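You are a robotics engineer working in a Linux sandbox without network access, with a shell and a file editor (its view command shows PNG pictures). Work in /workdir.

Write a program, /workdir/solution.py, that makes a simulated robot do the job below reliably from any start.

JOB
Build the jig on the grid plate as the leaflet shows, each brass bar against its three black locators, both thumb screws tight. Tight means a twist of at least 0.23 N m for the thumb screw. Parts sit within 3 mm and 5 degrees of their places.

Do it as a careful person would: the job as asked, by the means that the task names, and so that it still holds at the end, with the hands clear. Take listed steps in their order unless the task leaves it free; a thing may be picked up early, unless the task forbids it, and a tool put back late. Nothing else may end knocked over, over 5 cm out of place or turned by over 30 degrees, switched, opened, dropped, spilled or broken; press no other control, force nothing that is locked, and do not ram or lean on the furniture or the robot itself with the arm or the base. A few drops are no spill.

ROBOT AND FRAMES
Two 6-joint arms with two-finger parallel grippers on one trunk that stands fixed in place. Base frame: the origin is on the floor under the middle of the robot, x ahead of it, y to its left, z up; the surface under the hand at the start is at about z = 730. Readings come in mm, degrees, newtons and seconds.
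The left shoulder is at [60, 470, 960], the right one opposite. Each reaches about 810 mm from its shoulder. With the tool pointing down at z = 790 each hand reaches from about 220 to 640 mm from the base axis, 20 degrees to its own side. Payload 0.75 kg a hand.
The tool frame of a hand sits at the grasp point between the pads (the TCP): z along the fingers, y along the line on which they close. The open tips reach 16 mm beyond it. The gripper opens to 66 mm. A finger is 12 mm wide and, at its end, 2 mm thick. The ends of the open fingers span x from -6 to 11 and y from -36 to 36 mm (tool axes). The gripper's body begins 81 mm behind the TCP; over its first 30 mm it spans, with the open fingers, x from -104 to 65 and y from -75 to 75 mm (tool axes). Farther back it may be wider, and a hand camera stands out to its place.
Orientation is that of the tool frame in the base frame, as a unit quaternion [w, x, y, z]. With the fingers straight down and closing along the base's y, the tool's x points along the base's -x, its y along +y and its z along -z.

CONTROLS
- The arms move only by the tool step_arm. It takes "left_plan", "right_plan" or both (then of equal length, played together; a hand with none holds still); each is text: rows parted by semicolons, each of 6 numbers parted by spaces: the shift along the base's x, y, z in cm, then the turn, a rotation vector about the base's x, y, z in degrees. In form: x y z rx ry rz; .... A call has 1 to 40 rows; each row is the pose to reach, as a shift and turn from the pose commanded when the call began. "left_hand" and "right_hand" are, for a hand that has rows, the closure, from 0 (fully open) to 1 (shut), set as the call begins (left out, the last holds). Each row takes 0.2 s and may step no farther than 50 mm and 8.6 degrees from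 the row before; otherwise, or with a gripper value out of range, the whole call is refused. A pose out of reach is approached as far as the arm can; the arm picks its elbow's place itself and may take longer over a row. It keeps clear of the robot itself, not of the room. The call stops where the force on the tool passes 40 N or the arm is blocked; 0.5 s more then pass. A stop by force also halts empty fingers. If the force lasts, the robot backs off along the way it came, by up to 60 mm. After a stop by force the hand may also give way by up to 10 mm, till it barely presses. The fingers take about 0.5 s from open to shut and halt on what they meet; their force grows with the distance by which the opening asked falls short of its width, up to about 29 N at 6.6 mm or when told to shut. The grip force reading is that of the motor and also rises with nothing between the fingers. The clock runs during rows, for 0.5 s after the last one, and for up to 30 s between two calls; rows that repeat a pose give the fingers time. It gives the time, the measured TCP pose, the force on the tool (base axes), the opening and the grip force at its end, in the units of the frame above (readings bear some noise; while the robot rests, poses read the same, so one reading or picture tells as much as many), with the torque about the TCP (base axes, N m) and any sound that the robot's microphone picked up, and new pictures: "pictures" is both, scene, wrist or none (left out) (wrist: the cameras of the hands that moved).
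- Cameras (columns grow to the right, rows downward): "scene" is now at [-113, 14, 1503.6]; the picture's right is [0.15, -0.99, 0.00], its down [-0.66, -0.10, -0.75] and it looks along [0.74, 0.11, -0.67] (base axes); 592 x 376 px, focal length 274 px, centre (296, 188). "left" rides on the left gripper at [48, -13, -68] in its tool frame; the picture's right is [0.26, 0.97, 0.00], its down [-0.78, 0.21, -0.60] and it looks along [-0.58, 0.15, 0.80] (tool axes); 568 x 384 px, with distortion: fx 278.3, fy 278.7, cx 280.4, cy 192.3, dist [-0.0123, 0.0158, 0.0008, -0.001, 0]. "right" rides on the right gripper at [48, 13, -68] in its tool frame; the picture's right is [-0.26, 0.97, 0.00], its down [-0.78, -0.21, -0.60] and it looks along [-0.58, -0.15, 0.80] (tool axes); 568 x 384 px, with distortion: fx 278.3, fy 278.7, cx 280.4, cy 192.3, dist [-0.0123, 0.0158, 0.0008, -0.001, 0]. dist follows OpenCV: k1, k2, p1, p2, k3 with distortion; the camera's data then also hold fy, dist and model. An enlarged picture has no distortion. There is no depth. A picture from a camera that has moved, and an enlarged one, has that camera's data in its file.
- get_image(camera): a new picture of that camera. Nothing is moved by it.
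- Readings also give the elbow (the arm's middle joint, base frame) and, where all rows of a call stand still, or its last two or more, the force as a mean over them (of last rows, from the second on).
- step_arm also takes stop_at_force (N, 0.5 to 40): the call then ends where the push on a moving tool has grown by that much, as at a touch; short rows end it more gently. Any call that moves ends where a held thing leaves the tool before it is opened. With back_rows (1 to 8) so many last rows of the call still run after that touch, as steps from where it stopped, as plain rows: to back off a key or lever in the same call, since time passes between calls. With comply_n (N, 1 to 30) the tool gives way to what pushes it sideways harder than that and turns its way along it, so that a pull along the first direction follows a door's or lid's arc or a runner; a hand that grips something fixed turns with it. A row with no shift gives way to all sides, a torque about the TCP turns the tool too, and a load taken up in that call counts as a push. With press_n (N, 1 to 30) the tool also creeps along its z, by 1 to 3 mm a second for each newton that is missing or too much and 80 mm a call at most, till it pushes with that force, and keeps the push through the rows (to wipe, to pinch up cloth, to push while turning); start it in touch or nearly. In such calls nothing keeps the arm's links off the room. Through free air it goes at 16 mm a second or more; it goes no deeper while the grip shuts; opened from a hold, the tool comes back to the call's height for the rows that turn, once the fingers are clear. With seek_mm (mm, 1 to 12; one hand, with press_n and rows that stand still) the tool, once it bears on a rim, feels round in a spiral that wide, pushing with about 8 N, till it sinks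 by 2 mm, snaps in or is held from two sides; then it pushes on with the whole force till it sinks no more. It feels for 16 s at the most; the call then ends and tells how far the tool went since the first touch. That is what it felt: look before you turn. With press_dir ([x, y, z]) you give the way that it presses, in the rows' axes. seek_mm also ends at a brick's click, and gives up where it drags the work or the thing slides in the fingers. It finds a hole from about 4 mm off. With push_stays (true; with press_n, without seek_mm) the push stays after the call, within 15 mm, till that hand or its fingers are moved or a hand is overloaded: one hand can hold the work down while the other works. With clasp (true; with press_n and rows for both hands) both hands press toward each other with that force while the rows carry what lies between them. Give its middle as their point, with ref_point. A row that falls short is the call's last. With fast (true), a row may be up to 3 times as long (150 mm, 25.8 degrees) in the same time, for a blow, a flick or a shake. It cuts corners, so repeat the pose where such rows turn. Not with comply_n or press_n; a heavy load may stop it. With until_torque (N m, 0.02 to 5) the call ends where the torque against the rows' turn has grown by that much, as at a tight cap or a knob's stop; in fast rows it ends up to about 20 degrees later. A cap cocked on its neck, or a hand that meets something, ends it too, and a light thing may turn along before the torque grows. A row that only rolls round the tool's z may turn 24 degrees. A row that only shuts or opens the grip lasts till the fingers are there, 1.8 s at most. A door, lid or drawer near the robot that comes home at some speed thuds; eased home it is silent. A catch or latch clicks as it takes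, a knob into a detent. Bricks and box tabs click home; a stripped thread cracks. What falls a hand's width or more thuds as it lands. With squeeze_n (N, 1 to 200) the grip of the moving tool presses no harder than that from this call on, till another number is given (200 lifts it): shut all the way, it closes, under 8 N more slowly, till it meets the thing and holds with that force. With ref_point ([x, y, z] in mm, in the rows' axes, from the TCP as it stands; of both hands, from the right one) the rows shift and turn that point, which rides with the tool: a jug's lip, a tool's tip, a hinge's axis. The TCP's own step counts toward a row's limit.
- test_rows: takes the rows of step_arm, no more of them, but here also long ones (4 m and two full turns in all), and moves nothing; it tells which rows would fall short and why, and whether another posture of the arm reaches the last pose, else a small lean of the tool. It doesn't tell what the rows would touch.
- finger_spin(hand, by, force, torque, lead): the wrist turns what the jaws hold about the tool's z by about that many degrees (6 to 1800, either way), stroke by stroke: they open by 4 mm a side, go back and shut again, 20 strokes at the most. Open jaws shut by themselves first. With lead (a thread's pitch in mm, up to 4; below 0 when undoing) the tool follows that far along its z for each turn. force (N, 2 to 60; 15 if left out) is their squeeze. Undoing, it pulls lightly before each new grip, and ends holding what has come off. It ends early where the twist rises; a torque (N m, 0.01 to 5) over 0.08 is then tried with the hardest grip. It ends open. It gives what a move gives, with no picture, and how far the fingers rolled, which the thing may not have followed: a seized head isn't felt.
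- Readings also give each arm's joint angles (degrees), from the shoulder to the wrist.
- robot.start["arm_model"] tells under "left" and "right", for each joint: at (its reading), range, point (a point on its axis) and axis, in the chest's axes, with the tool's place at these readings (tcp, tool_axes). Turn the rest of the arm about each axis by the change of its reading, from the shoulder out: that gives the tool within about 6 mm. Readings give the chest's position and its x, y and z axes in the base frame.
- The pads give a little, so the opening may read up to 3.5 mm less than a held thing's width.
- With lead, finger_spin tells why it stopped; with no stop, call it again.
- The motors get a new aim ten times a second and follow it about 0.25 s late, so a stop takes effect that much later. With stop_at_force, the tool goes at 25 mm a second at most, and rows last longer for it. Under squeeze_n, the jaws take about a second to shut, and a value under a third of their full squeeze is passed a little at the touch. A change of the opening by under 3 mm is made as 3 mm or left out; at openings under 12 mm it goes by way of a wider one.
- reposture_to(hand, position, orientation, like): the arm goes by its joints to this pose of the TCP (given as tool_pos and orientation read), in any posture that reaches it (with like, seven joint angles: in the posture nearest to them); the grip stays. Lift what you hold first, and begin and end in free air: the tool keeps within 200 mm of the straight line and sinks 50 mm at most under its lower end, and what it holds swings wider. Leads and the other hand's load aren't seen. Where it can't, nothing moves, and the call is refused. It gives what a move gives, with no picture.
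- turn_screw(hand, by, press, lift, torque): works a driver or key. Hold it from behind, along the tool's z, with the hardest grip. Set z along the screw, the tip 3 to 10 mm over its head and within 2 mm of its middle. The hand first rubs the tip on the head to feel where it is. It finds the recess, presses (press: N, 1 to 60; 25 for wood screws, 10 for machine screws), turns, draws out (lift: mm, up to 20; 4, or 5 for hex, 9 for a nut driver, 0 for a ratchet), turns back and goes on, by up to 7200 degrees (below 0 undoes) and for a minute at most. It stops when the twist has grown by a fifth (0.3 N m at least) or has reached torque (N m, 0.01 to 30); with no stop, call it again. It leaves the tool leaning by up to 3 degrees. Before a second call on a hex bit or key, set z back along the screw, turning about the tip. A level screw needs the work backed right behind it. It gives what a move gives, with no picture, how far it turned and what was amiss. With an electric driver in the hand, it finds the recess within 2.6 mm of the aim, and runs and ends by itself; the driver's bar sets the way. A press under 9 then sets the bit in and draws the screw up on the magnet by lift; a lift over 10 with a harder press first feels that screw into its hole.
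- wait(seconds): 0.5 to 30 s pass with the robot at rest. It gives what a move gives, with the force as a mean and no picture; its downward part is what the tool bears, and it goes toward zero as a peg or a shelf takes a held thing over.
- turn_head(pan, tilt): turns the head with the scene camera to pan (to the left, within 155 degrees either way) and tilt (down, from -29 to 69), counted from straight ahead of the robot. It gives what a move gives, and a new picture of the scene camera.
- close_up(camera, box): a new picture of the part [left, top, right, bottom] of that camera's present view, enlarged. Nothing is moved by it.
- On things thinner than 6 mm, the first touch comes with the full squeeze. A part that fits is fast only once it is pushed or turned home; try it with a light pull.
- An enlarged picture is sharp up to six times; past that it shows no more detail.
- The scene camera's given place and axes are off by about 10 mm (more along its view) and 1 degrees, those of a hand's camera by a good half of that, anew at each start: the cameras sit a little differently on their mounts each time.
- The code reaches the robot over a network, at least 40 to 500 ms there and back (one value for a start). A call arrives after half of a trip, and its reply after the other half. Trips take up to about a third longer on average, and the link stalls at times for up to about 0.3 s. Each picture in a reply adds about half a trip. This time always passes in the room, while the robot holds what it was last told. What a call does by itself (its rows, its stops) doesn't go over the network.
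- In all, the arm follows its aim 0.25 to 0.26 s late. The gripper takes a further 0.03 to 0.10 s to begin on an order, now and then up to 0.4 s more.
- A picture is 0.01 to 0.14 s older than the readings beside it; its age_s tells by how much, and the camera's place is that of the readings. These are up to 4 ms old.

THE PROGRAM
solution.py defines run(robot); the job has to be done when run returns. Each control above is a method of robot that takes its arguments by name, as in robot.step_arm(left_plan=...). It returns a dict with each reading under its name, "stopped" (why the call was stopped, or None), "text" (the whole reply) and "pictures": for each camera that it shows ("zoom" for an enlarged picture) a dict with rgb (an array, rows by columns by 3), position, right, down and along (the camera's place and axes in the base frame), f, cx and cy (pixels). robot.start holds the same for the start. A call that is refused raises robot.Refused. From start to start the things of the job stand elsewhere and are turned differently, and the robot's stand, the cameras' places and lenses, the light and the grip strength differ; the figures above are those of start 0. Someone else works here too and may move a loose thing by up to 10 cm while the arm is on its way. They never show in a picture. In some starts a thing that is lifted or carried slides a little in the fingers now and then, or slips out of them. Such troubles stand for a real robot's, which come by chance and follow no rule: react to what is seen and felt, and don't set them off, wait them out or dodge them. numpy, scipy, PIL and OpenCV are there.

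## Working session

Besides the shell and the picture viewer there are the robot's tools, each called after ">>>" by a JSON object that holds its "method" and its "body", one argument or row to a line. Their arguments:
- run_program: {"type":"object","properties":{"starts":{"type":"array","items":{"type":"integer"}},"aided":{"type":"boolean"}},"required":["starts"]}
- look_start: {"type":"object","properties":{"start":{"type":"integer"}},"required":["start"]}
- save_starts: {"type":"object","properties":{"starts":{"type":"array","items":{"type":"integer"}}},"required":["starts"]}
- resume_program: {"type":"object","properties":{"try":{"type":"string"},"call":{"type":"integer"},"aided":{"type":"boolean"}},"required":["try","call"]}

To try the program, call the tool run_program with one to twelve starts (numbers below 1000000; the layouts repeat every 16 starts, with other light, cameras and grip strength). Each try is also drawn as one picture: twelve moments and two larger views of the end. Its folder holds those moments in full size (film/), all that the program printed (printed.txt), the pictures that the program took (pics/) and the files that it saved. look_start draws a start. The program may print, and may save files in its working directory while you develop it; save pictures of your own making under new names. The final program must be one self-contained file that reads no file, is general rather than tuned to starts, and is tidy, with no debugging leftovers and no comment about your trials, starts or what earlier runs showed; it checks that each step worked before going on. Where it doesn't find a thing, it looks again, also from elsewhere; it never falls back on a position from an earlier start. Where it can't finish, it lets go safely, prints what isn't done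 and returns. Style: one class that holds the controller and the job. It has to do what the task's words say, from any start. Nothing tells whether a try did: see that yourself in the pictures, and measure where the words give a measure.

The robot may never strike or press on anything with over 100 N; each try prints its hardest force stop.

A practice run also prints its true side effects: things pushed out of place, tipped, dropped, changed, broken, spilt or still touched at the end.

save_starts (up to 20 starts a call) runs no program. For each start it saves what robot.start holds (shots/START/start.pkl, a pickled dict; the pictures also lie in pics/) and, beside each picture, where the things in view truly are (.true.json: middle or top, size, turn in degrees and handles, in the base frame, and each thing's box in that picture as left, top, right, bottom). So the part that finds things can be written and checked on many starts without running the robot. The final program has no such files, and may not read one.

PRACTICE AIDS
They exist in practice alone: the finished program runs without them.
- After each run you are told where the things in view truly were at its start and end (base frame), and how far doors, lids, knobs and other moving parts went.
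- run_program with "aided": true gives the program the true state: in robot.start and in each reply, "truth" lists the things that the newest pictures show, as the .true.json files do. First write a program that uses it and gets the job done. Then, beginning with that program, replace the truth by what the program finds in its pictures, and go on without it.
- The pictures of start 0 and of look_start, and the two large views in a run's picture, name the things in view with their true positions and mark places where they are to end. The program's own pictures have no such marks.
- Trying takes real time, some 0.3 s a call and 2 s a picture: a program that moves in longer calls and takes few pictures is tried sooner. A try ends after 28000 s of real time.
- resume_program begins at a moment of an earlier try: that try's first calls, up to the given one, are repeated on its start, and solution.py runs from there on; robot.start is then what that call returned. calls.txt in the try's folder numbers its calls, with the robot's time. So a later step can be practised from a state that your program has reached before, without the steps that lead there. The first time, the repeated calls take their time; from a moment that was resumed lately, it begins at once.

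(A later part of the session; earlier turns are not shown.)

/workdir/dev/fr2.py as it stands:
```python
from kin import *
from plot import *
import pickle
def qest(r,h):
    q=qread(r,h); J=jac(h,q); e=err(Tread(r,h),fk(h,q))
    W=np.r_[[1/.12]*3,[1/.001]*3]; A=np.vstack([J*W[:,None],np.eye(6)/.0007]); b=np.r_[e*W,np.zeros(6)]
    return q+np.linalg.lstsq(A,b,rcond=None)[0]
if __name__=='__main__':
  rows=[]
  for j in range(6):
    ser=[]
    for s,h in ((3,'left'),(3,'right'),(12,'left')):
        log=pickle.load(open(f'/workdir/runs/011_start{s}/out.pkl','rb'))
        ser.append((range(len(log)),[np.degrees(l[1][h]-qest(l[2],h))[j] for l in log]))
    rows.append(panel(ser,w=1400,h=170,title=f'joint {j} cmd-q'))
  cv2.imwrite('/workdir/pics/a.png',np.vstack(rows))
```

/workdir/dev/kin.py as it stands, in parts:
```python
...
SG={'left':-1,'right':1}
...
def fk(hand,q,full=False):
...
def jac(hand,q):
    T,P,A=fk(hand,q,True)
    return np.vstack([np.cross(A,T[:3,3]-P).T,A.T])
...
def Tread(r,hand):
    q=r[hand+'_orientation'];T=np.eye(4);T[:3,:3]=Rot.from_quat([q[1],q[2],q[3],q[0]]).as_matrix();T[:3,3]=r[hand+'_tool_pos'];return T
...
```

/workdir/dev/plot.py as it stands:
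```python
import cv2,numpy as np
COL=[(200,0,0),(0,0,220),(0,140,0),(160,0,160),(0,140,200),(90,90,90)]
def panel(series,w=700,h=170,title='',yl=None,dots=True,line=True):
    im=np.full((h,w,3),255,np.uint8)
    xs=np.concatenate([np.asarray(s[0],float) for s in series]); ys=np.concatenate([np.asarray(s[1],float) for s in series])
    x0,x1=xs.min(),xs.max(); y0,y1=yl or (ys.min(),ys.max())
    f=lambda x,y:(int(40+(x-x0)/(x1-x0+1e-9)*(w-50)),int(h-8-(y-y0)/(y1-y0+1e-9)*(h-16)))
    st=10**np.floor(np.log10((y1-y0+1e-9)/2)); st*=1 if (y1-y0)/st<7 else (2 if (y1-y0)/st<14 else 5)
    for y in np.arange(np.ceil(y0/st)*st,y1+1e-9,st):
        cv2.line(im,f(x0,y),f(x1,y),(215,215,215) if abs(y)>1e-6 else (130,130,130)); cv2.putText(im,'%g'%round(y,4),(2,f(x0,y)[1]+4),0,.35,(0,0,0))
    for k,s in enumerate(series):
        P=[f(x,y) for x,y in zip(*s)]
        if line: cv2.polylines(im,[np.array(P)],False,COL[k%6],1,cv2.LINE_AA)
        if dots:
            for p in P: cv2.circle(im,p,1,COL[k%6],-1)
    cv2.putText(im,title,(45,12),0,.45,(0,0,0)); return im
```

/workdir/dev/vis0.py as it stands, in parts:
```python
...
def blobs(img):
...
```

View /workdir/pics/a.png

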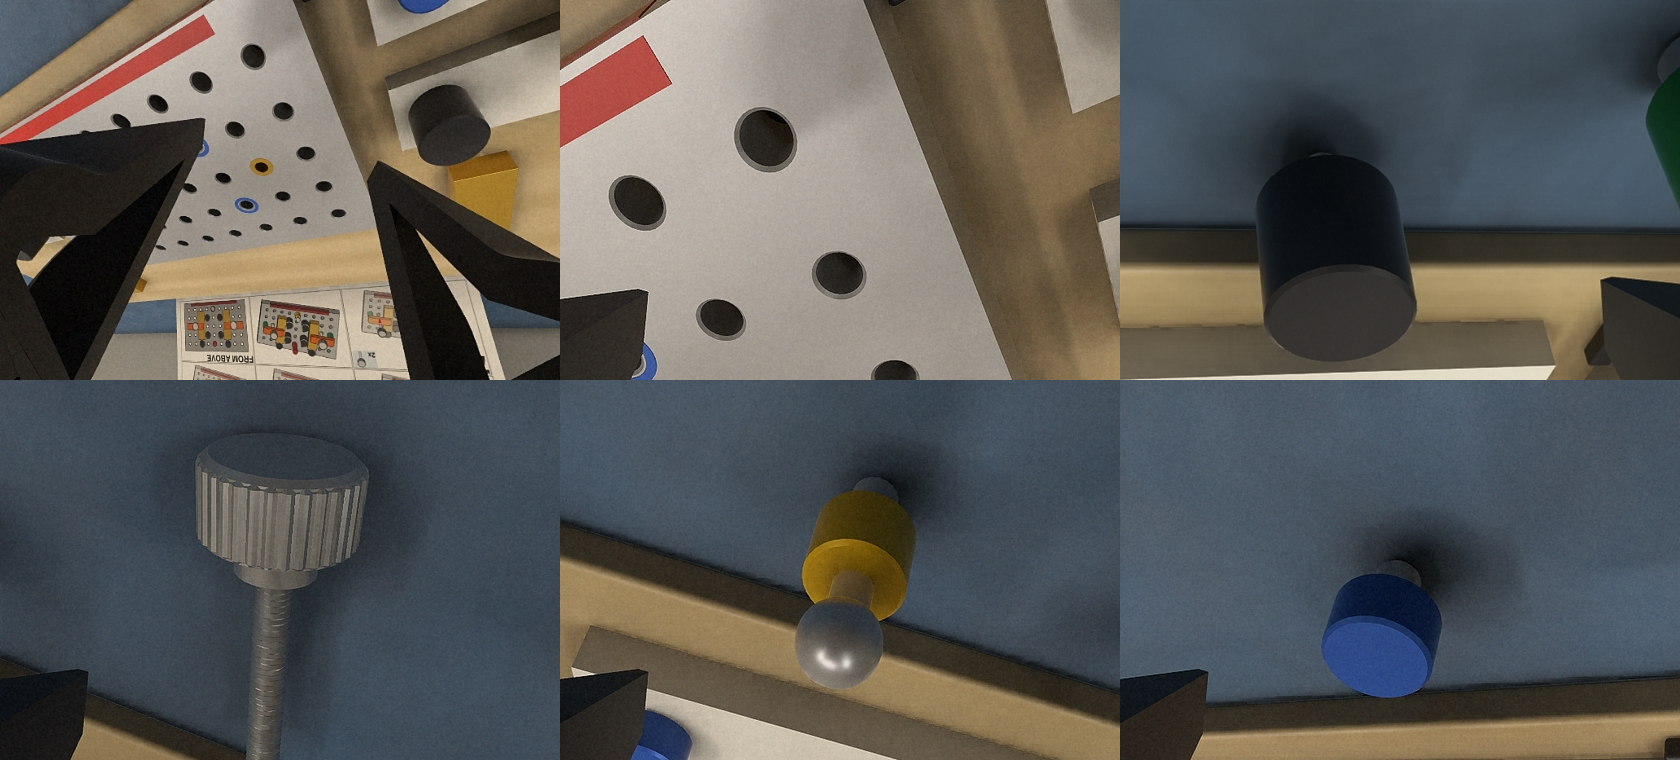

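```bash
mkdir -p /workdir/src; cd /workdir/src; cat > a_geometry.py <<'E'
"""Builds the two-station jig on the grid plate.

Lengths are in mm, angles in radians. The world frame is the plate's: origin in the middle of its
top, x away from the red stripe, y to the left. Poses are 4 x 4 matrices.
"""
from types import SimpleNamespace as Record

import cv2
import numpy as np
from scipy.ndimage import gaussian_filter1d
from scipy.optimize import least_squares
from scipy.spatial import ConvexHull, cKDTree
from scipy.spatial.transform import Rotation

DEG = np.pi / 180
X, Y, Z = np.eye(3)


# ---------------------------------------------------------------- poses

def spin(axis, angle):
    """Rotation matrices about a coordinate axis (0, 1 or 2)."""
    matrix = np.zeros(np.shape(angle) + (3, 3))
    i, j = (axis + 1) % 3, (axis + 2) % 3
    matrix[..., axis, axis] = 1
    matrix[..., i, i] = matrix[..., j, j] = np.cos(angle)
    matrix[..., j, i] = np.sin(angle)
    matrix[..., i, j] = -np.sin(angle)
    return matrix


def frame(rotation=np.eye(3), origin=(0, 0, 0)):
    pose = np.zeros(np.broadcast_shapes(np.shape(rotation)[:-2], np.shape(origin)[:-1]) + (4, 4))
    pose[..., :3, :3], pose[..., :3, 3], pose[..., 3, 3] = rotation, origin, 1
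    return pose


def inverse(pose):
    back = np.swapaxes(pose[..., :3, :3], -1, -2)
    return frame(back, -(back @ pose[..., :3, 3:])[..., 0])


def carry(pose, points):
    """Points (n x 3) taken along by a pose, or by each of many poses."""
    return np.asarray(points) @ np.swapaxes(pose[..., :3, :3], -1, -2) + pose[..., None, :3, 3]


def shifted(pose, offset):
    return frame(pose[..., :3, :3], pose[..., :3, 3] + offset)


def nudged(pose, twist):
    """The pose shifted by twist[:3] and turned about its own origin by twist[3:]."""
    return frame(Rotation.from_rotvec(twist[3:]).as_matrix() @ pose[:3, :3], pose[:3, 3] + twist[:3])


def twist_to(goal, pose):
    turn = Rotation.from_matrix(goal[:3, :3] @ pose[:3, :3].T).as_rotvec()
    return np.r_[goal[:3, 3] - pose[:3, 3], turn]


def length(vector):
    return np.linalg.norm(vector, axis=-1)


def unit(vector):
    return vector / (length(vector)[..., None] + 1e-12)


def heading(vector):
    return np.arctan2(vector[..., 1], vector[..., 0])


def wrap(angle, period=2 * np.pi):
    return (angle + period / 2) % period - period / 2


def ramp(value, low, high):
    return np.clip((value - low) / (high - low), 0, 1)


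def pointing(position, azimuth, tilt):
    """Tool pose with level jaws, the fingers leaning by tilt from straight down toward azimuth."""
    return frame(spin(2, azimuth) @ spin(1, np.pi - tilt), position)


def mesh(*ranges):
    return [axis.ravel() for axis in np.meshgrid(*ranges, indexing="ij")]


# ---------------------------------------------------------------- the arms

UPPER_ARM, FOREARM, HAND = np.array([59.55, 0, 300]), 300.0, 199.7
ELBOW_STRAIGHT = np.arctan2(UPPER_ARM[0], UPPER_ARM[2])
JOINT_LOW = np.array([-120, -98, 22, -171, -100, -171]) * DEG
JOINT_HIGH = np.array([120, 66, 160, 171, 120, 171]) * DEG
READ_JOINTS = [0, 1, 3, 4, 5, 6]


def links(sign, q):
    """Turn of the shoulder, upper arm, forearm, rolled forearm and hand."""
    q = np.moveaxis(q, -1, 0)
    waist = spin(2, sign * q[0])
    forearm = waist @ spin(1, q[1] + q[2] - np.pi / 2)
    rolled = forearm @ spin(0, sign * q[3])
    hand = rolled @ spin(1, q[4]) @ spin(0, sign * q[5]) @ spin(1, np.pi / 2)
    return waist, waist @ spin(1, q[1]), forearm, rolled, hand


def forward(sign, q):
    """Tool pose relative to the shoulder; sign is -1 for the left arm and 1 for the right."""
    _, upper, forearm, _, hand = links(sign, q)
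    return frame(hand, upper @ UPPER_ARM + forearm[..., 0] * FOREARM + hand[..., 2] * HAND)


def jacobian(sign, q):
    waist, upper, forearm, rolled, hand = links(sign, q)
    axes = np.array([sign * Z, waist[:, 1], waist[:, 1], sign * forearm[:, 0], rolled[:, 1], sign * hand[:, 2]])
    from_wrist = hand[:, 2] * HAND
    from_elbow = from_wrist + forearm[:, 0] * FOREARM
    levers = [from_elbow + upper @ UPPER_ARM] * 2 + [from_elbow] + [from_wrist] * 3
    return np.vstack([np.cross(axes, levers).T, axes.T])


def backward(sign, pose):
    """Joint angles for tool poses relative to the shoulder, for both ways of bending the wrist."""
    wrist = pose[..., :3, 3] - HAND * pose[..., :3, 2]
    upper = length(UPPER_ARM)
    bend = np.arccos(np.clip((length(wrist) ** 2 - upper ** 2 - FOREARM ** 2) / (2 * upper * FOREARM), -1, 1))
    slope = np.arctan2(length(wrist[..., :2]), wrist[..., 2])
    lift = slope - np.arctan2(FOREARM * np.sin(bend), upper + FOREARM * np.cos(bend)) - ELBOW_STRAIGHT
    elbow = bend + ELBOW_STRAIGHT
    rest = (spin(1, np.pi / 2 - lift - elbow) @ spin(2, -heading(wrist)) @ pose[..., :3, :3]
            @ spin(1, -np.pi / 2))
    roll = np.arctan2(rest[..., 1, 0], -rest[..., 2, 0])
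    pitch = np.arccos(np.clip(rest[..., 0, 0], -1, 1))
    turn = np.arctan2(rest[..., 0, 1], rest[..., 0, 2])
    return np.stack([np.stack([sign * heading(wrist), lift, elbow, sign * wrap(roll + flip),
                               pitch * np.cos(flip), sign * wrap(turn + flip)], -1) for flip in (0, np.pi)], -2)


def sag_and_friction(sign, q):
    """How far each joint's aim must lead it: against gravity, and against friction on top of that."""
    _, upper, forearm, _, hand = links(sign, q)
    out = spin(2, sign * q[0])[:, 0] / 1000
    levers = np.array([upper @ UPPER_ARM, forearm[:, 0] * FOREARM, hand[:, 2] * HAND]) @ out
    on_shoulder, on_elbow = levers @ [1, 0.55, 0.15], levers @ [0, 1, 0.3]
    on_wrist = jacobian(sign, q)[2, 3:5] / 1000
    sag = [0, -0.055 - 3.217 * on_shoulder, 0.087 - 2.16 * on_elbow, 4 * on_wrist[0], 1.6 * on_wrist[1], 0]
    friction = [0.31, 0.155 + 1.6 * abs(on_shoulder), 0.43, 0.1, 0.08, 0.05]
    return np.array(sag) * DEG, np.array(friction) * DEG

E
cat > b_shapes.py <<'E'

# ---------------------------------------------------------------- shapes

def solid(points, colour, rough=None):
    """A convex piece: its corners, the planes that bound it and a ball round it."""
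    points = np.array(points, float)
    planes = np.unique(ConvexHull(points if rough is None else rough).equations.round(4), axis=0)
    middle = (points.min(0) + points.max(0)) / 2
    return Record(points=points, planes=planes, colour=colour, middle=middle,
                  radius=length(points - middle).max())


def ring(radius, z, count):
    angle = np.arange(count) * 2 * np.pi / count
    return np.c_[radius * np.cos(angle), radius * np.sin(angle), np.full(count, z)]


def turned(profile, colour):
    """A piece of revolution about z, from a convex profile of (z, radius) pairs."""
    fine, rough = (np.vstack([ring(r, z, count) for z, r in profile]) for count in (48, 16))
    return solid(fine, colour, rough)


def cylinder(diameter, low, high, colour, foot=0.3, top=1.0):
    r = diameter / 2
    return turned([(low, r - foot), (low + foot, r), (high - top, r), (high, r - top)], colour)


def box(x, y, z, colour):
    return solid(np.transpose(mesh(x, y, z)), colour)


def peg(diameter, height, colour, *extra):
    return [cylinder(diameter, 0, height, colour), cylinder(9.8, -PIN, 0.4, "steel", 1.0, 0.1), *extra]


def part_kind(pieces, width, grip, is_round=True):
    """width lies between the jaws; grip is the stretch (along z if round, else x) they may take."""
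    corners = np.vstack([piece.points for piece in pieces])
    return Record(pieces=pieces, width=width, grip=grip, is_round=is_round, corners=corners,
                  middle=pieces[0].middle, colour=pieces[0].colour,
                  foot=corners[:, 2].min(), top=corners[:, 2].max())


PIN = 12.0
BALL = turned([(29 - 8 * np.cos(a), 8 * np.sin(a)) for a in np.linspace(0.1, np.pi - 0.1, 13)], "steel")
STRAP = [(x * sx, y, z) for sx in (-1, 1) for y in (-12, 12) for x, z in ((40, 0), (40, 7.5), (30, 12))]
KINDS = {
    "pad": part_kind(peg(22, 12, "blue"), 22, (0, 12)),
    "locator": part_kind(peg(28, 26, "black"), 28, (0, 26)),
    "post": part_kind(peg(20, 28, "green"), 20, (0, 28)),
    "pin": part_kind(peg(18, 40, "red"), 18, (0, 40)),
    "ball": part_kind(peg(20, 14, "yellow", cylinder(7.5, 13.6, 23, "steel", 0.1, 0.1), BALL), 20, (0, 14)),
    "screw": part_kind([cylinder(33, 7, 21, "steel", 1.0, 1.5), cylinder(8, -50, 0.4, "steel", 1.0, 0.1),
                        cylinder(17, 0, 7.4, "steel", 0.3, 0.1)], 33, (7, 21)),
    "bar": part_kind([box((-50, 50), (-16, 16), (0, 16), "brass")], 32, (-50, 50), False),
    "strap": part_kind([solid(STRAP, "orange")], 24, (-40, 40), False),
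}

TABLE_TOP, BOARD_TOP, RACK_TOP, BLOCK_TOP = -32.0, -20.0, -6.0, 11.0
FIXTURES = [((-330, 420), (-640, 640), (-70, TABLE_TOP), "table"),
            ((-99, 200), (-400, 400), (TABLE_TOP, BOARD_TOP), "wood"),
            ((-85, 85), (-145, 145), (BOARD_TOP, 0), "plate")]
for _side in (-1, 1):
    FIXTURES += [((-81, -41), sorted((170 * _side, 390 * _side)), (BOARD_TOP, RACK_TOP), "white"),
                 ((-19, 21), sorted((170 * _side, 330 * _side)), (BOARD_TOP, RACK_TOP), "white"),
                 ((-19, 21), sorted((350 * _side, 390 * _side)), (BOARD_TOP, BLOCK_TOP), "white")]
FIXED_PIECES = [box(*fixture) for fixture in FIXTURES]
PLATE_HOLES = np.transpose(mesh(np.arange(-2, 3) * 30.0, np.arange(-4, 5) * 30.0, [0]))
RACK_HOLES = np.array([(x, y * side, RACK_TOP) for side in (-1, 1) for x, count in ((-61, 4), (1, 3))
                       for y in 190 + 60 * np.arange(count)])
BLOCK_HOLES = np.array([(1, 370 * side, BLOCK_TOP) for side in (-1, 1)])
HOLES = np.vstack([PLATE_HOLES, RACK_HOLES])

# Sections of a finger: z in the tool frame, its span along x and its thickness.
FINGER = [(16, -6, 6, 2.0), (-25, -17, 17, 16.0)]


def finger_pieces(opening, sections=FINGER):
    return [solid([(x, side * (opening / 2 + y), z) for z, x0, x1, thick in pair
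                   for x in (x0, x1) for y in (0, thick)], "black")
            for pair in zip(sections, sections[1:]) for side in (-1, 1)]

E
cat > c_vision.py <<'E'

# ---------------------------------------------------------------- pictures

def camera_pose(picture):
    left, _, right = np.linalg.svd(np.transpose([picture[axis] for axis in ("right", "down", "along")]))
    return frame(left @ right, picture["position"])


def make_view(picture, pose, white=np.ones(3)):
    """A picture without lens distortion, scaled so that the plate's grey is 1, and its camera."""
    rgb, f, centre = picture["rgb"], picture["f"], np.array([picture["cx"], picture["cy"]])
    if picture.get("dist") is not None and np.any(picture["dist"]):
        ideal, real = (np.array([[f, 0, centre[0]], [0, fy, centre[1]], [0, 0, 1]]) for fy in (f, picture["fy"]))
        rgb = cv2.undistort(rgb, real, np.asarray(picture["dist"], float), None, ideal)
    return Record(rgb=(rgb / white).astype(np.float32), f=f, centre=centre, pose=pose)


def project(view, points):
    local = (points - view.pose[:3, 3]) @ view.pose[:3, :3]
    return local[..., :2] / np.maximum(local[..., 2:], 5) * view.f + view.centre


def rays(view, pixels):
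    flat = (np.asarray(pixels) - view.centre) / view.f
    return unit(np.concatenate([flat, np.ones_like(flat[..., :1])], -1)) @ view.pose[:3, :3].T


def on_level(view, pixels, z):
    ray = rays(view, pixels)
    return view.pose[:3, 3] + ray * ((z - view.pose[2, 3]) / ray[..., 2])[..., None]


def in_picture(view, pixels, margin):
    return ((pixels > margin) & (pixels < np.array(view.rgb.shape[1::-1]) - 1 - margin)).all(-1)


def sample(image, pixels):
    grid = pixels.reshape(len(pixels), -1, 2).astype(np.float32)
    values = cv2.remap(image, grid, None, cv2.INTER_LINEAR, borderMode=cv2.BORDER_REPLICATE)
    return values.reshape(pixels.shape[:-1] + image.shape[2:])


def hidden(eye, points, pieces, pose, grow=0.0):
    """Which points the pieces, grown by some millimetres, hide from the eye."""
    back = inverse(pose)
    start = back[:3, :3] @ eye + back[:3, 3]
    way = carry(back, points) - start
    span = length(way)
    way /= span[:, None]
    covered = np.zeros(len(points), bool)
    for piece in pieces:
        near = np.flatnonzero(length(np.cross(way, piece.middle - start)) < piece.radius + 2 * grow + 0.1)
        if len(near):
            rate = way[near] @ piece.planes[:, :3].T + 1e-12
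            reach = (grow - piece.planes[:, :3] @ start - piece.planes[:, 3]) / rate
            enter = np.where(rate < 0, reach, 0).max(1)
            leave = np.where(rate > 0, reach, np.inf).min(1)
            covered[near] |= (enter < leave) & (enter < span[near] - 0.7 - 2 * grow)
    return covered


def hole_blobs(view):
    """Middles of the dark round spots on a bright ground."""
    grey = cv2.GaussianBlur(view.rgb.mean(2), (0, 0), 0.6)
    ground = cv2.morphologyEx(grey, cv2.MORPH_CLOSE, np.ones((35, 35), np.uint8))
    ratio = grey / (ground + 1e-3)
    _, labels, stats, _ = cv2.connectedComponentsWithStats((ratio < 0.58).astype(np.uint8))
    bright, found = 0.35 * np.percentile(ground, 98), []
    for label, (x, y, w, h, area) in enumerate(stats):
        if not 6 <= area <= 900 or not in_picture(view, np.array([[x, y], [x + w, y + h]]), 2).all():
            continue
        window = np.s_[y - 2:y + h + 2, x - 2:x + w + 2]
        spot = cv2.dilate((labels[window] == label).astype(np.uint8), np.ones((3, 3)))
        m = cv2.moments((ramp(ratio[window], 0.85, 0.55) * spot).astype(np.float32))
        spread = np.sqrt(max(m["mu20"] * m["mu02"] - m["mu11"] ** 2, 1e-9)) / m["m00"]
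        if ground[window].mean() > bright and m["m00"] > 0.85 * 4 * np.pi * spread:
            found.append((x - 2 + m["m10"] / m["m00"], y - 2 + m["m01"] / m["m00"]))
    return np.reshape(found, (-1, 2))


def match_holes(view, blobs, holes, pose, gates):
    """Moves the camera till the holes lie on the blobs: its pose and the pairs of indices."""
    tree, trial = cKDTree(blobs), Record(**{**vars(view), "pose": pose})
    lens = np.array([[view.f, 0, view.centre[0]], [0, view.f, view.centre[1]], [0, 0, 1]])
    for gate in gates:
        gap, nearest = tree.query(project(trial, holes))
        used = np.flatnonzero(gap < gate)
        if len(used) < 6:
            return pose, used[:0], used[:0]
        back = inverse(trial.pose)
        turn, shift = cv2.solvePnPRefineLM(holes[used], blobs[nearest[used]], lens, None,
                                           cv2.Rodrigues(back[:3, :3])[0], back[:3, 3:].copy())
        trial.pose = inverse(frame(cv2.Rodrigues(turn)[0], shift.ravel()))
    return trial.pose, used, nearest[used]


def outline(view, pieces, pose, blockers):
    """Points on the visible outline of each piece, with their outward normals in the picture."""
    eye, found = view.pose[:3, 3], []
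    for index, piece in enumerate(pieces):
        corners = carry(pose, piece.points)
        pixels = project(view, corners)
        hull = cv2.convexHull(pixels.astype(np.float32), returnPoints=False)[:, 0]
        sides = pixels[np.roll(hull, -1)] - pixels[hull]
        way = np.r_[0, np.cumsum(length(sides))]
        marks = np.arange(0.5, way[-1], max(2.0, way[-1] / 90))
        side = np.searchsorted(way, marks) - 1
        share = ((marks - way[side]) / (way[side + 1] - way[side]))[:, None]
        points = corners[hull[side]] * (1 - share) + corners[np.roll(hull, -1)[side]] * share
        normals = unit(sides[side]) @ [[0, -1], [1, 0]]
        shown = in_picture(view, project(view, points), 5)
        shown &= ~hidden(eye, points, pieces[:index] + pieces[index + 1:], pose)
        found.append((points[shown], normals[shown], np.full(shown.sum(), index)))
    points, normals, owner = (np.concatenate(column) for column in zip(*found))
    shown = np.ones(len(points), bool)
    for others, other_pose, grow in blockers:
        shown &= ~hidden(eye, points, others, other_pose, grow)
    return points[shown], normals[shown], owner[shown]


def find_edges(view, pixels, normals, colours, reach):
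    """Along each normal, the offset of the likeliest edge of a thing of that colour, and its weight."""
    steps = np.arange(-reach - 4, reach + 4.1, 0.5)
    lines = pixels[:, None] + steps[:, None] * normals[:, None]
    across = normals[:, None] @ [[0, 1], [-1, 0]]
    profile = sum(sample(view.rgb, lines + k * across) for k in (-1, 0, 1)) / 3
    slope = length(gaussian_filter1d(profile, 1.6, axis=1, order=1))
    contrast = slope / np.sqrt(profile.mean(2) + 0.1)
    member = np.zeros_like(slope)
    for colour in set(colours):
        member[colours == colour] = likeness(profile[colours == colour], colour)
    inside, outside = np.roll(member, 4, 1), np.roll(member, -4, 1)
    weight = ramp(contrast, 0.004, 0.012) * contrast / (contrast + 0.015) * (0.1 + 0.9 * inside) * (1 - 0.5 * outside)
    before, after = np.roll(slope, 1, 1), np.roll(slope, -1, 1)
    weight *= (slope >= before) & (slope > after) & (abs(steps) <= reach)
    rows, best = np.arange(len(pixels)), np.argmax(weight / (1 + (2 * steps / reach) ** 2), 1)
    fine = 0.25 * (after - before)[rows, best] / np.maximum((2 * slope - before - after)[rows, best], 1e-9)
    return steps[best] + np.clip(fine, -0.25, 0.25), weight[rows, best]


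def fit_shape(pieces, pose, views, prior, reaches=(8, 5, 3, 2)):
    """Moves the pieces till their outlines lie on the edges in the views.

    Each view brings its blockers; prior(pose) gives further residuals in units of their spread.
    Returns the pose and how well its outline is borne out, from 0 to 1.
    """
    colours, support = np.array([piece.colour for piece in pieces]), 0.0
    for reach in reaches:
        rows, offsets, weights = [], [], []
        for view in views:
            points, normals, owner = outline(view, pieces, pose, view.blockers)
            if len(points) > 5:
                pixels = project(view, points)
                offset, weight = find_edges(view, pixels, normals, colours[owner], reach)
                pull = np.transpose([((project(view, points + 0.1 * axis) - pixels) * normals).sum(1) * 10
                                     for axis in (X, Y, Z)])
                rows.append(np.c_[pull, np.cross(points - pose[:3, 3], pull)])
                offsets.append(offset)
                weights.append(weight)
        if not rows:
            return pose, 0.0
        rows, offsets, weights = map(np.concatenate, (rows, offsets, weights))
        strain = prior(pose)
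        sizes = np.array([0.1] * 3 + [0.003] * 3)
        bend = np.transpose([(prior(nudged(pose, step)) - strain) / step.sum() for step in np.diag(sizes)])
        damping = np.diag([1 / 15] * 3 + [1 / 0.3] * 3) ** 2
        step = np.zeros(6)
        for spread in np.geomspace(reach, reach / 5, 4):
            trust = weights / (1 + ((offsets - rows @ step) / spread) ** 2) ** 2 / max(reach / 2, 1) ** 2
            step = np.linalg.solve(rows.T @ (trust[:, None] * rows) + bend.T @ bend + damping,
                                   rows.T @ (trust * offsets) - bend.T @ strain)
        pose = nudged(pose, step)
        support = np.mean(np.minimum(2.5 * weights, 1) * np.exp(-(offsets - rows @ step) ** 2))
    return pose, support


def hue_saturation_value(rgb):
    red, green, blue = np.moveaxis(rgb, -1, 0)
    value = np.maximum(np.maximum(red, green), blue)
    hue = np.arctan2(np.sqrt(3) * (green - blue), 2 * red - green - blue) / DEG
    return hue, (value - np.minimum(np.minimum(red, green), blue)) / (value + 0.04), value


# Middle and half width of the hue, and the saturation below which it counts for nothing.
PAINTS = {"blue": (222, 14, 0.52), "green": (135, 25, 0.3), "red": (0, 10, 0.5), "orange": (23, 8, 0.6),
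          "brass": (43, 8, 0.55), "yellow": (46, 9, 0.55)}


def likeness(rgb, colour):
    """From 0 to 1, how far these pixels have that colour."""
    hue, saturation, value = hue_saturation_value(rgb)
    if colour == "black":
        return ramp(value, 0.6, 0.42) * ramp(saturation * value, 0.1, 0.05)
    if colour == "steel":
        return ramp(saturation, 0.4, 0.25) * ramp(value, 0.1, 0.25)
    middle, width, least = PAINTS[colour]
    return ramp(abs(wrap(hue - middle, 360)), width + 5, width) * ramp(saturation, least, least + 0.12)

E
cat > /workdir/dev/build.sh <<'E'
#!/bin/sh
cat /workdir/src/[a-z]_*.py > /workdir/dev/jig.py
E
chmod +x /workdir/dev/build.sh; /workdir/dev/build.sh; cd /workdir/dev; cat > t2.py <<'E'
from jig import *
import kin,pickle
np.set_printoptions(precision=2,suppress=True,linewidth=200)
rng=np.random.default_rng(0)
for h,s in kin.SG.items():
    q=rng.uniform(-1,1,6)+[0,0,1.5,0,0,0]
    T=forward(s,q); print(abs(shifted(T,[60,-470*s,960])-kin.fk(h,q)).max(),abs(jacobian(s,q)-kin.jac(h,q)).max(),abs(backward(s,T)-q).max(1))
print(abs(pointing([1,2,3],.3,.4)-kin.pose([1,2,3],.3/DEG,.4/DEG)).max())
from fr2 import qest
from plot import *
from PIL import Image
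# finger pictures
out=[]
for s in (0,5,7):
    log=pickle.load(open(f'../runs/012_start{s}/out.pkl','rb'))
    for h in kin.SG:
        L=[l for l in log if l[0].startswith('finger') and l[1]==h]
        E=inverse(kin.Tread(L[0][2],h))@camera_pose(L[0][3])
        print(s,h,E[:3,3],[l[2][h+'_gripper_width'] for l in L])
        if s==5:
          for l in (L[0],L[2]):
            v=make_view(l[3],E); im=cv2.resize(np.clip(v.rgb*2.5,0,255).astype(np.uint8),None,fx=1.5,fy=1.5)
            for p in finger_pieces(l[2][h+'_gripper_width']):
                cv2.polylines(im,[cv2.convexHull(((project(v,p.points)+.5)*1.5-.5).astype(np.int32))],True,(255,0,0))
            out.append(im)
cv2.imwrite('../pics/a.png',np.vstack([np.hstack(out[:2]),np.hstack(out[2:])])[...,::-1])
E
python3 t2.py
```

```text
2.220446049250313e-16 1.1368683772161603e-13 [3.44 3.55]
1.1368683772161603e-13 1.3500311979441904e-13 [0.   3.14]
0.0
0 left [ 47.92 -11.62 -67.19] [65.9, 46.1, 25.9, 9.9, 0.0]
0 right [ 48.31  12.89 -67.71] [65.9, 46.1, 25.9, 9.9, 0.0]
5 left [ 47.23 -11.78 -67.5 ] [66.0, 45.9, 26.1, 9.9, 0.0]
5 right [ 47.55  13.1  -68.18] [66.0, 45.9, 26.1, 9.9, 0.0]
7 left [ 46.45 -12.18 -67.5 ] [65.9, 45.9, 25.9, 10.0, 0.0]
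7 right [ 47.49  12.94 -68.21] [65.9, 45.9, 25.9, 10.0, 0.0]
```

View /workdir/pics/a.png

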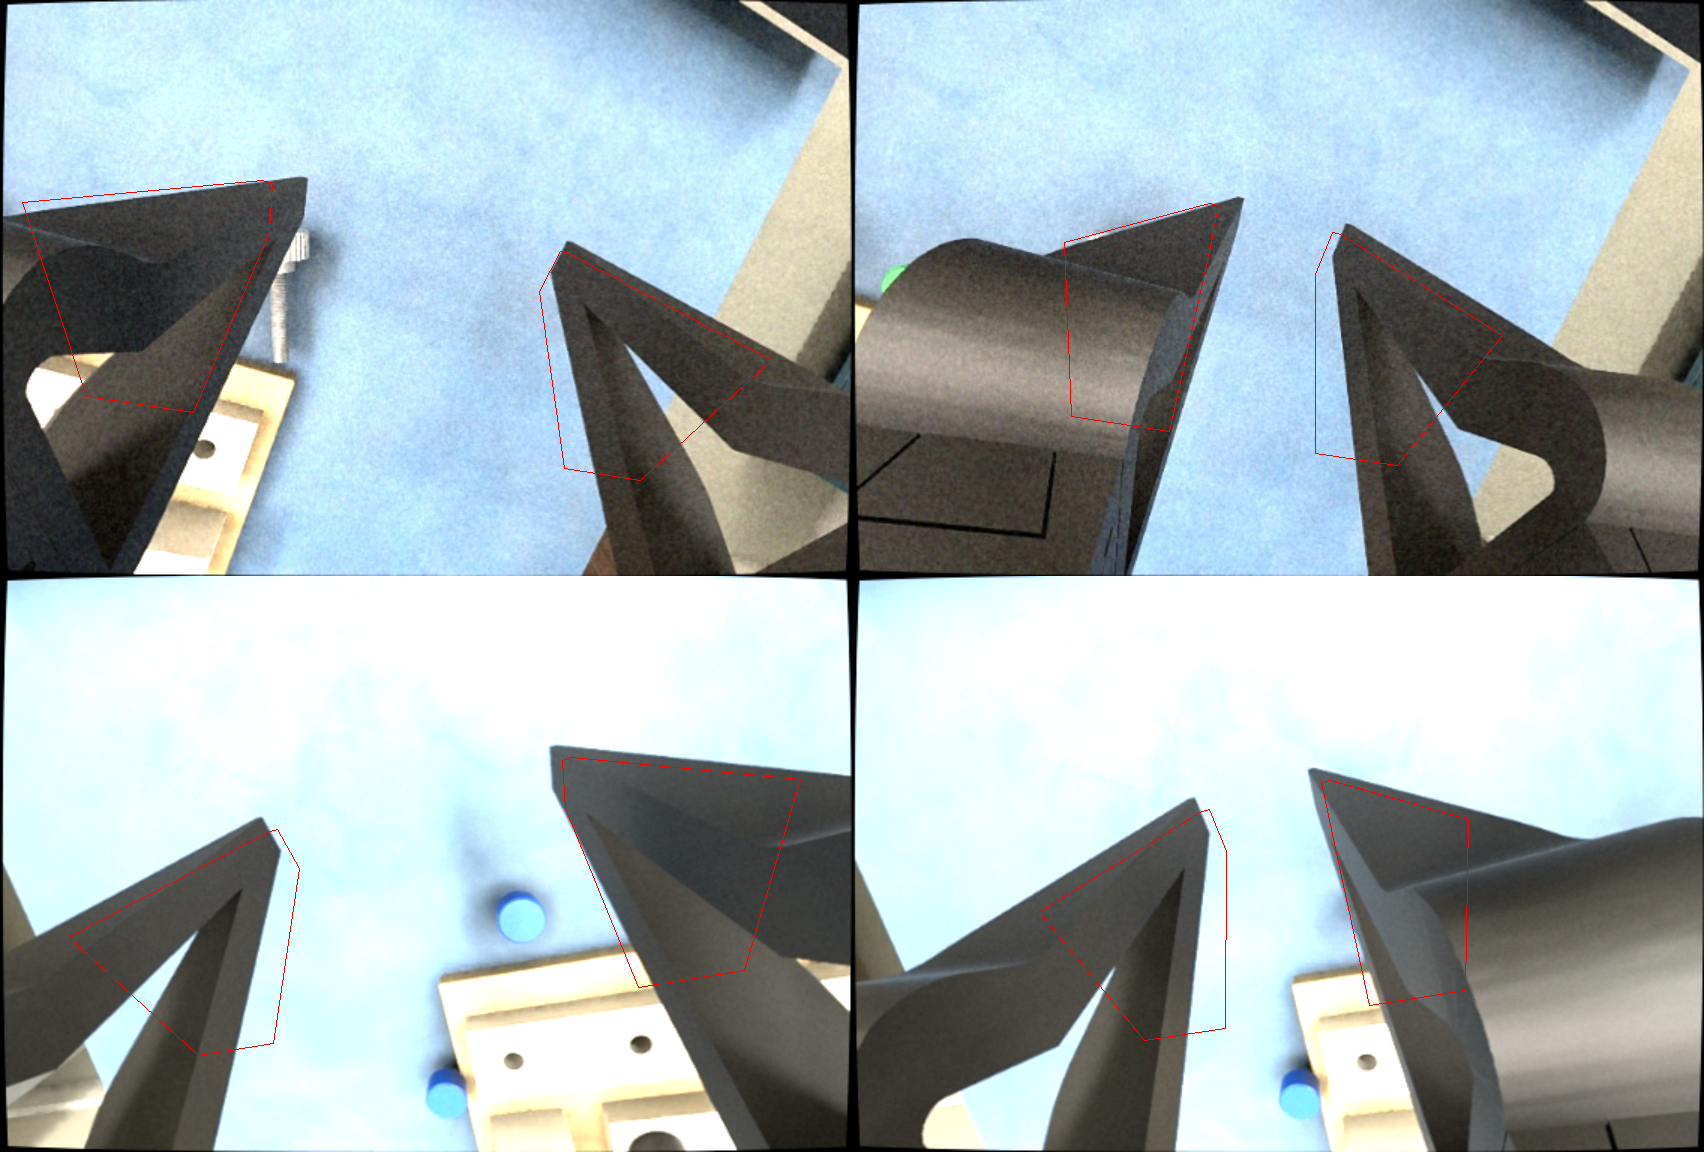

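```bash
cd /workdir/dev; cat > t3.py <<'E'
from jig import *
import kin,pickle
from fr2 import qest
np.set_printoptions(precision=2,suppress=True,linewidth=200)
def kincal(s,h):
    D=pickle.load(open(f'cal{s}.pkl','rb')); d=[x for x in D if x['h']==h and len(x['H'])>14]
    sg=kin.SG[h]; E=inverse(kin.fk(h,d[0]['q']))@d[0]['cam']; c=np.array([60,-470*sg,960]); Q=np.array([x['q'] for x in d])
    def cam(v): return shifted(nudged(np.eye(4),v[6:12])@forward(sg,Q+v[:6])@nudged(E,v[12:]),c)
    S=np.r_[[3*DEG]*6,[8]*3,[1*DEG]*3,[4]*3,[.4*DEG]*3]
    r=least_squares(lambda v:np.r_[np.concatenate([twist_to(x['T'],T)*[3,3,3,600,600,600] for x,T in zip(d,cam(v*S))]),v],np.zeros(18),loss='soft_l1')
    v=r.x*S; sd=np.sqrt(np.diag(np.linalg.inv(r.jac.T@r.jac)))*S
    u=np.r_[[DEG]*6,[1]*3,[DEG]*3,[1]*3,[DEG]*3]
    print(s,h,'joints',(v/u)[:6],'base',(v/u)[6:12],'cam',(v/u)[12:]); 
    if s==0: print('   sd',sd/u)
    return E,nudged(E,v[12:])
data=[];Es=[]
for s in (0,5,7):
    log=pickle.load(open(f'../runs/012_start{s}/out.pkl','rb'))
    for h in kin.SG:
        E0,E=kincal(s,h); Es.append((E0,E))
        for l in [l for l in log if l[0].startswith('finger') and l[1]==h][:4]:
            v=make_view(l[3],E); b=cv2.GaussianBlur(v.rgb,(0,0),.7); ch=b[...,2]
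            tab=np.median(v.rgb[40:100,200:380],axis=(0,1)); dark=(ch<tab[2]*.62)
            cs,_=cv2.findContours(dark.astype(np.uint8),cv2.RETR_EXTERNAL,cv2.CHAIN_APPROX_NONE)
            P=np.vstack([c[:,0] for c in cs if len(c)>300]).astype(float)
            g=np.dstack([cv2.Sobel(ch,cv2.CV_32F,1,0),cv2.Sobel(ch,cv2.CV_32F,0,1)]); n=unit(sample(g,P[:,None])[:,0])
            out=sample(b,(P+4*n)[:,None])[:,0]; ok=(abs(out/tab-1).max(1)<.3)&(out[:,2]>out[:,0]*1.25)&(P[:,1]>90)
            P,n=P[ok],n[ok]; t=np.arange(-3,3.1,.25); pr=sample(ch,P[:,None]+t[:,None]*n[:,None])
            fr=np.clip((pr-pr[:,:2].mean(1)[:,None])/(pr[:,-2:].mean(1)-pr[:,:2].mean(1))[:,None],0,1); P=P+n*(3.125-fr.sum(1)*.25)[:,None]
            data.append(Record(v=v,k=len(Es)-1,w=l[2][h+'_gripper_width'],P=P))
ZB=-12
def secs(p): return [(p[0],p[1],p[2],p[3],p[4]),(ZB,p[5],p[6],p[7],p[8])]
def corners(p,w,side): return np.array([(x,side*(w/2+p[9]+y),z) for z,x0,x1,t0,t1 in secs(p) for x,t in((x0,t0),(x1,t1)) for y in (0,t)])
def resid(x,sel=None,gate=None):
    p=x[:10];R=[];S=[]
    for i,d in enumerate(data):
        d.v.pose=nudged(Es[d.k][1],x[10+6*d.k:16+6*d.k]*[1,1,1,DEG,DEG,DEG])
        for j,side in enumerate((-1,1)):
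            uv=project(d.v,corners(p,d.w,side)); hull=cv2.convexHull(uv.astype(np.float32),returnPoints=False)[:,0]
            a,b=uv[hull],uv[np.roll(hull,-1)]; n=unit(b-a)@[[0,-1],[1,0]]
            real=~((hull>=4)&(np.roll(hull,-1)>=4))
            P=d.P if sel is None else d.P[sel[2*i+j]]
            D=((P[:,None]-a)*n).sum(2); r=D[:,real].max(1)
            if sel is None: S.append((abs(r)<gate)&(D[:,~real].max(1)<-12))
            R.append(r)
    if sel is None: return S
    return np.r_[np.concatenate(R),(x[10:].reshape(-1,6)/[1.5,1.5,1.5,.3,.3,.3]).ravel()*3,(p-p0)/[.3,3,3,3,3,5,5,5,5,1]*3]
p0=np.array([16,-6,6,2,2,-8,14,10,10,0.]); x=np.r_[p0,np.zeros(36)]
for gate in (25,12,5,2):
    sel=resid(x,None,gate); x=least_squares(resid,x,args=(sel,),loss='soft_l1',f_scale=.5,max_nfev=12).x; r=resid(x,sel)[:-46]
    print(gate,len(r),np.sqrt((r**2).mean()),x[:10])
print(x[10:].reshape(-1,6))
print([twist_to(nudged(E,t*[1,1,1,DEG,DEG,DEG]),E0)/[1,1,1,DEG,DEG,DEG] for (E0,E),t in zip(Es,x[10:].reshape(-1,6))])
pickle.dump([nudged(E,t*[1,1,1,DEG,DEG,DEG]) for (E0,E),t in zip(Es,x[10:].reshape(-1,6))],open('E.pkl','wb'))
E
time python3 t3.py
```

```text
0 left joints [ 0.54  0.56 -0.19 -1.99  0.11 -0.21] base [ 0.38 -0.15  3.09 -0.03 -0.2  -0.06] cam [ 3.73 -3.16 -2.34  0.15  0.32  0.02]
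   sd [0.96 0.2  0.1  0.05 0.06 0.4  0.85 0.66 0.91 0.15 0.14 0.95 0.37 0.5  0.52 0.06 0.08 0.4 ]
0 right joints [-1.18  0.09  0.03  4.04 -2.11  2.13] base [-6.09 -3.99  1.92  0.41  0.03 -0.12] cam [-1.7   6.35  5.82 -0.49 -0.56 -0.  ]
   sd [0.97 0.18 0.08 0.04 0.06 0.4  0.6  0.66 0.97 0.11 0.15 0.97 0.39 0.41 0.61 0.05 0.07 0.4 ]
5 left joints [-0.19 -0.15  0.15  0.43  1.09  8.49] base [ 4.62  1.21  2.22 -0.1   0.17  0.02] cam [ 2.19 -5.72 -8.33 -0.37  0.45 -0.03]
5 right joints [ 0.21  0.45  0.09 -0.76 -0.6  -0.48] base [-1.1   1.06  0.4  -0.01 -0.49  0.02] cam [-0.11  1.71 -2.09 -0.06 -0.05 -0.02]
7 left joints [-0.19 -0.19  0.24  0.88  1.    2.3 ] base [ 6.06  1.   -0.35 -0.02 -0.02  0.02] cam [-0.44 -3.27  6.56 -0.13  0.49 -0.01]
7 right joints [ 0.36 -0.65  0.86 -1.76  1.35 -2.28] base [ 8.63  3.44 -1.64  0.03  0.14  0.04] cam [ 8.41  5.34  3.18  0.16  0.13 -0.05]Traceback (most recent call last):
  File "/workdir/dev/t3.py", line 50, in <module>
    sel=resid(x,None,gate); x=least_squares(resid,x,args=(sel,),loss='soft_l1',f_scale=.5,max_nfev=12).x; r=resid(x,sel)[:-46]
                              ~~~~~~~~~~~~~^^^^^^^^^^^^^^^^^^^^^^^^^^^^^^^^^^^^^^^^^^^^^^^^^^^^^^^^^^^
    return func(*args, **kwargs)
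    result = trf(vector_fun.fun, vector_fun.jac, x0, f0, J0, lb, ub, ftol, xtol,
                 gtol, max_nfev, x_scale, loss_function, tr_solver,
                 tr_options.copy(), verbose, callback=callback_wrapped)
    return trf_no_bounds(
        fun, jac, x0, f0, J0, ftol, xtol, gtol, max_nfev, x_scale,
        loss_function, tr_solver, tr_options, verbose, callback=callback)
    f_new = fun(x_new)
    self._update_fun()
    ~~~~~~~~~~~~~~~~^^
    self.f = self.fun_wrapped(xp_copy(self.x))
             ~~~~~~~~~~~~~~~~^^^^^^^^^^^^^^^^^
    return np.atleast_1d(self.fun(x))
                         ~~~~~~~~^^^
    return self.f(x, *self.args, **self.kwargs)
           ~~~~~~^^^^^^^^^^^^^^^^^^^^^^^^^^^^^^
  File "/workdir/dev/t3.py", line 43, in resid
    D=((P[:,None]-a)*n).sum(2); r=D[:,real].max(1)
                                  ~~~~~~~~~~~~~^^^
    return umr_maximum(a, axis, None, out, keepdims, initial, where)
ValueError: zero-size array to reduction operation maximum which has no identity

real	0m2.087s
user	0m2.254s
sys	0m0.132s
```

```bash
cd /workdir/dev; sed -i 's/r=D\[:,real\].max(1)$/r=np.where(real,D,-99).max(1)/; s/(D\[:,~real\].max(1)<-12)/(np.where(real,-99,D).max(1)<-12)/; s/for gate in (25,12,5,2)/for gate in (10,6,4,2,1.5)/; s/p0=np.array(\[16,-6,6,2,2,-8,14,10,10,0.\])/p0=np.array([16,-6,6,2,2,-6,15,8,10,0.])/; s/^    print(s,h,.joints/    0 and print(s,h,'"'"'joints/' t3.py; cat >> t3.py <<'E'
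out=[]
for i in (8,10,12,15):
    d=data[i]; im=cv2.resize(np.clip(d.v.rgb*2,0,255).astype(np.uint8),None,fx=2,fy=2)
    for j,side in enumerate((-1,1)):
        cv2.polylines(im,[cv2.convexHull(((project(d.v,corners(x[:10],d.w,side))+.5)*2-.5).astype(np.int32))],True,(255,0,0))
        for p in d.P[sel[2*i+j]][::4]: cv2.circle(im,tuple(((p+.5)*2).astype(int)),1,(0,255,0))
    out.append(im[180:560,160:960])
cv2.imwrite('../pics/a.png',np.vstack([np.hstack(out[:2]),np.hstack(out[2:])])[...,::-1])
E
time python3 t3.py 2>&1 | tail -22
```

```text
   sd [0.96 0.2  0.1  0.05 0.06 0.4  0.85 0.66 0.91 0.15 0.14 0.95 0.37 0.5  0.52 0.06 0.08 0.4 ]
   sd [0.97 0.18 0.08 0.04 0.06 0.4  0.6  0.66 0.97 0.11 0.15 0.97 0.39 0.41 0.61 0.05 0.07 0.4 ]
10 5260 0.7410080335719297 [16.89 -4.31  6.96  2.   -0.42 -7.81 13.68  8.   11.28  1.02]
6 5683 0.6198121357011334 [16.05 -4.22  7.4   2.   -0.85 -7.9  13.54  8.   11.36  1.05]
4 5680 0.6202586702520396 [16.05 -4.23  7.38  2.   -0.85 -7.9  13.53  8.   11.33  1.05]
2 5595 0.5692314529240023 [16.08 -4.03  7.52  2.   -0.8  -7.75 13.56  8.   11.61  0.99]
1.5 5512 0.49848304373468666 [16.03 -3.95  7.56  2.   -0.79 -7.72 13.51  8.   11.76  0.97]
[[ 0.22  0.98 -3.42  0.6  -0.04  0.37]
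 [-0.08 -1.13 -2.88 -0.92 -0.17 -0.02]
 [ 0.13  1.58 -4.02  0.89 -0.05  0.34]
 [ 0.04 -1.11 -1.39 -0.62 -0.09 -0.66]
 [-0.37  1.14 -1.22  0.74 -0.02 -0.28]
 [-0.36 -1.14 -0.06 -0.72  0.15 -0.25]]
[array([ 3.95, -2.18, -5.76,  0.75,  0.28,  0.39]), array([-1.78,  5.23,  2.94, -1.41, -0.74, -0.02]), array([  2.32,  -4.14, -12.35,   0.52,   0.4 ,   0.32]), array([-0.06,  0.6 , -3.49, -0.68, -0.13, -0.68]), array([-0.82, -2.13,  5.34,  0.6 ,  0.46, -0.29]), array([ 8.05,  4.2 ,  3.11, -0.56,  0.28, -0.31])]
real	0m7.692s
user	0m11.083s
sys	0m0.124s
```

View /workdir/pics/a.png

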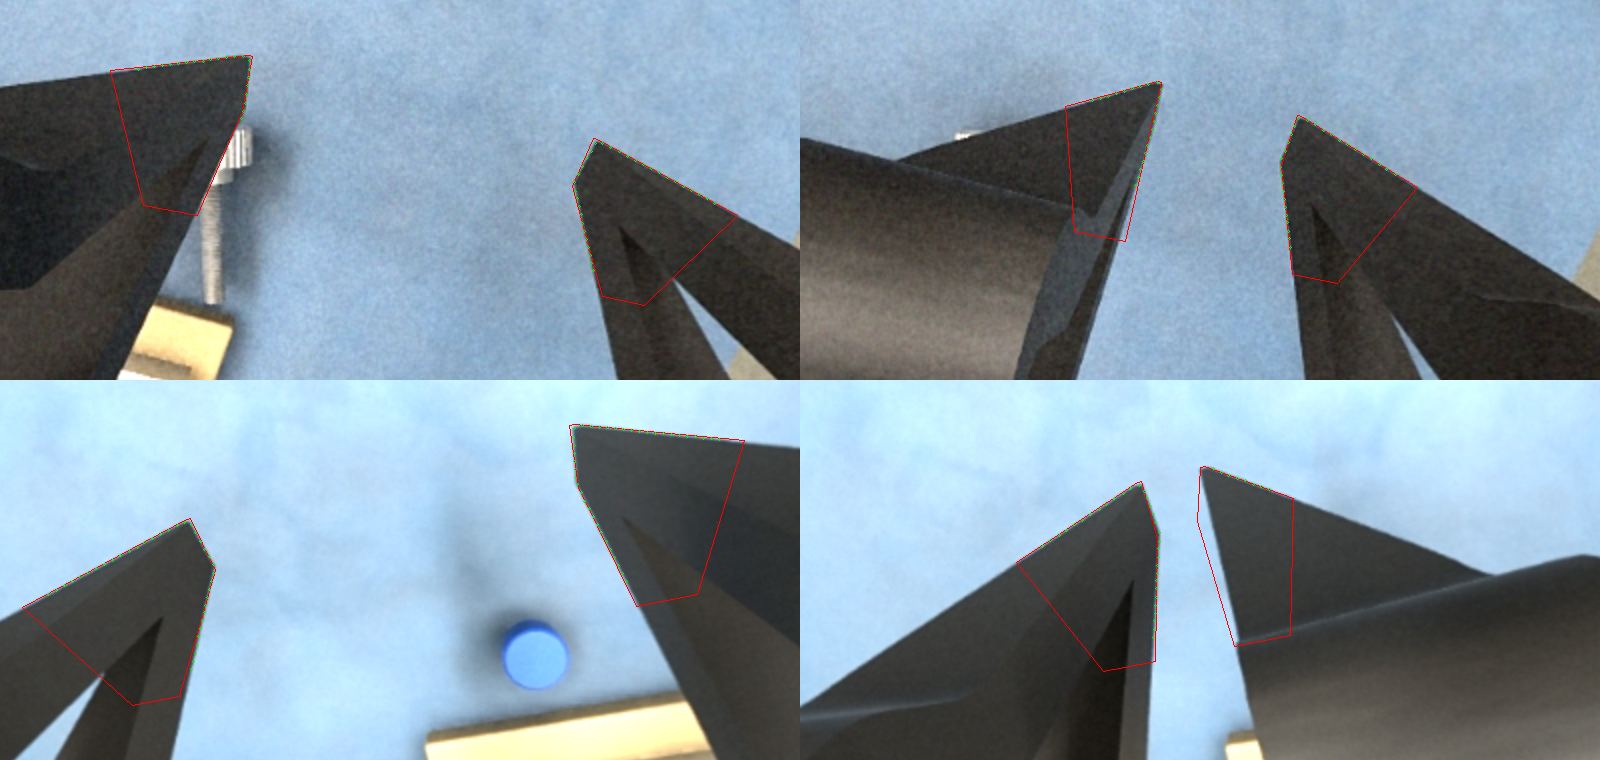

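```bash
cd /workdir/dev; python3 - <<'E'
s=open('t3.py').read()
s=s.replace("def corners(p,w,side): return np.array([(x,side*(w/2+p[9]+y),z) for z,x0,x1,t0,t1 in secs(p) for x,t in((x0,t0),(x1,t1)) for y in (0,t)])",
"def corners(p,w,side): return np.array([(x,side*(w/2+y),z) for z,x0,x1,t0,t1,i in ((p[0],p[1],p[2],1.5,p[4],p[9]),(ZB,p[5],p[6],6,p[8],p[3])) for x,t,k in((x0,t0,p[7]),(x1,t1,0)) for y in (i+k,i+abs(t))])")
s=s.replace("p0=np.array([16,-6,6,2,2,-6,15,8,10,0.])","p0=np.array([16,-5,7,1,1,-7,14,0,11,0.])").replace("[.3,3,3,3,3,5,5,5,5,1]","[1,3,3,3,3,5,5,1,5,1]").replace("(10,6,4,2,1.5)","(12,10,6,4,2,1.5)")
open('t3.py','w').write(s)
E
time python3 t3.py 2>&1 | tail -11
```

```text
6 6799 0.16589874009933775 [ 16.02  -1.67   8.16   2.86   1.57 -11.64  13.76  -0.1   11.22   0.08]
4 6799 0.1658987442203652 [ 16.02  -1.67   8.16   2.86   1.57 -11.64  13.76  -0.1   11.22   0.08]
2 6799 0.1658987442203652 [ 16.02  -1.67   8.16   2.86   1.57 -11.64  13.76  -0.1   11.22   0.08]
1.5 6799 0.1658987442203652 [ 16.02  -1.67   8.16   2.86   1.57 -11.64  13.76  -0.1   11.22   0.08]
[[ 0.36  0.   -1.64  0.04 -0.04  0.16]
 [-0.13  0.24 -1.21 -0.08 -0.03  0.31]
 [ 0.05  0.08 -1.85  0.06 -0.01  0.02]
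 [ 0.05 -0.03  0.31  0.03  0.01 -0.43]
 [-0.23  0.3   0.38  0.19  0.03 -0.49]
 [-0.21 -0.11  1.81 -0.07  0.12 -0.01]]
[array([ 4.09, -3.16, -3.98,  0.19,  0.28,  0.18]), array([-1.83,  6.59,  4.61, -0.57, -0.59,  0.31]), array([  2.24,  -5.64, -10.18,  -0.31,   0.43,  -0.01]), array([-0.06,  1.68, -1.78, -0.03, -0.03, -0.45]), array([-0.68, -2.97,  6.94,  0.06,  0.51, -0.5 ]), array([ 8.2 ,  5.23,  4.99,  0.09,  0.25, -0.06])]
real	0m7.365s
user	0m10.007s
sys	0m0.131s
```

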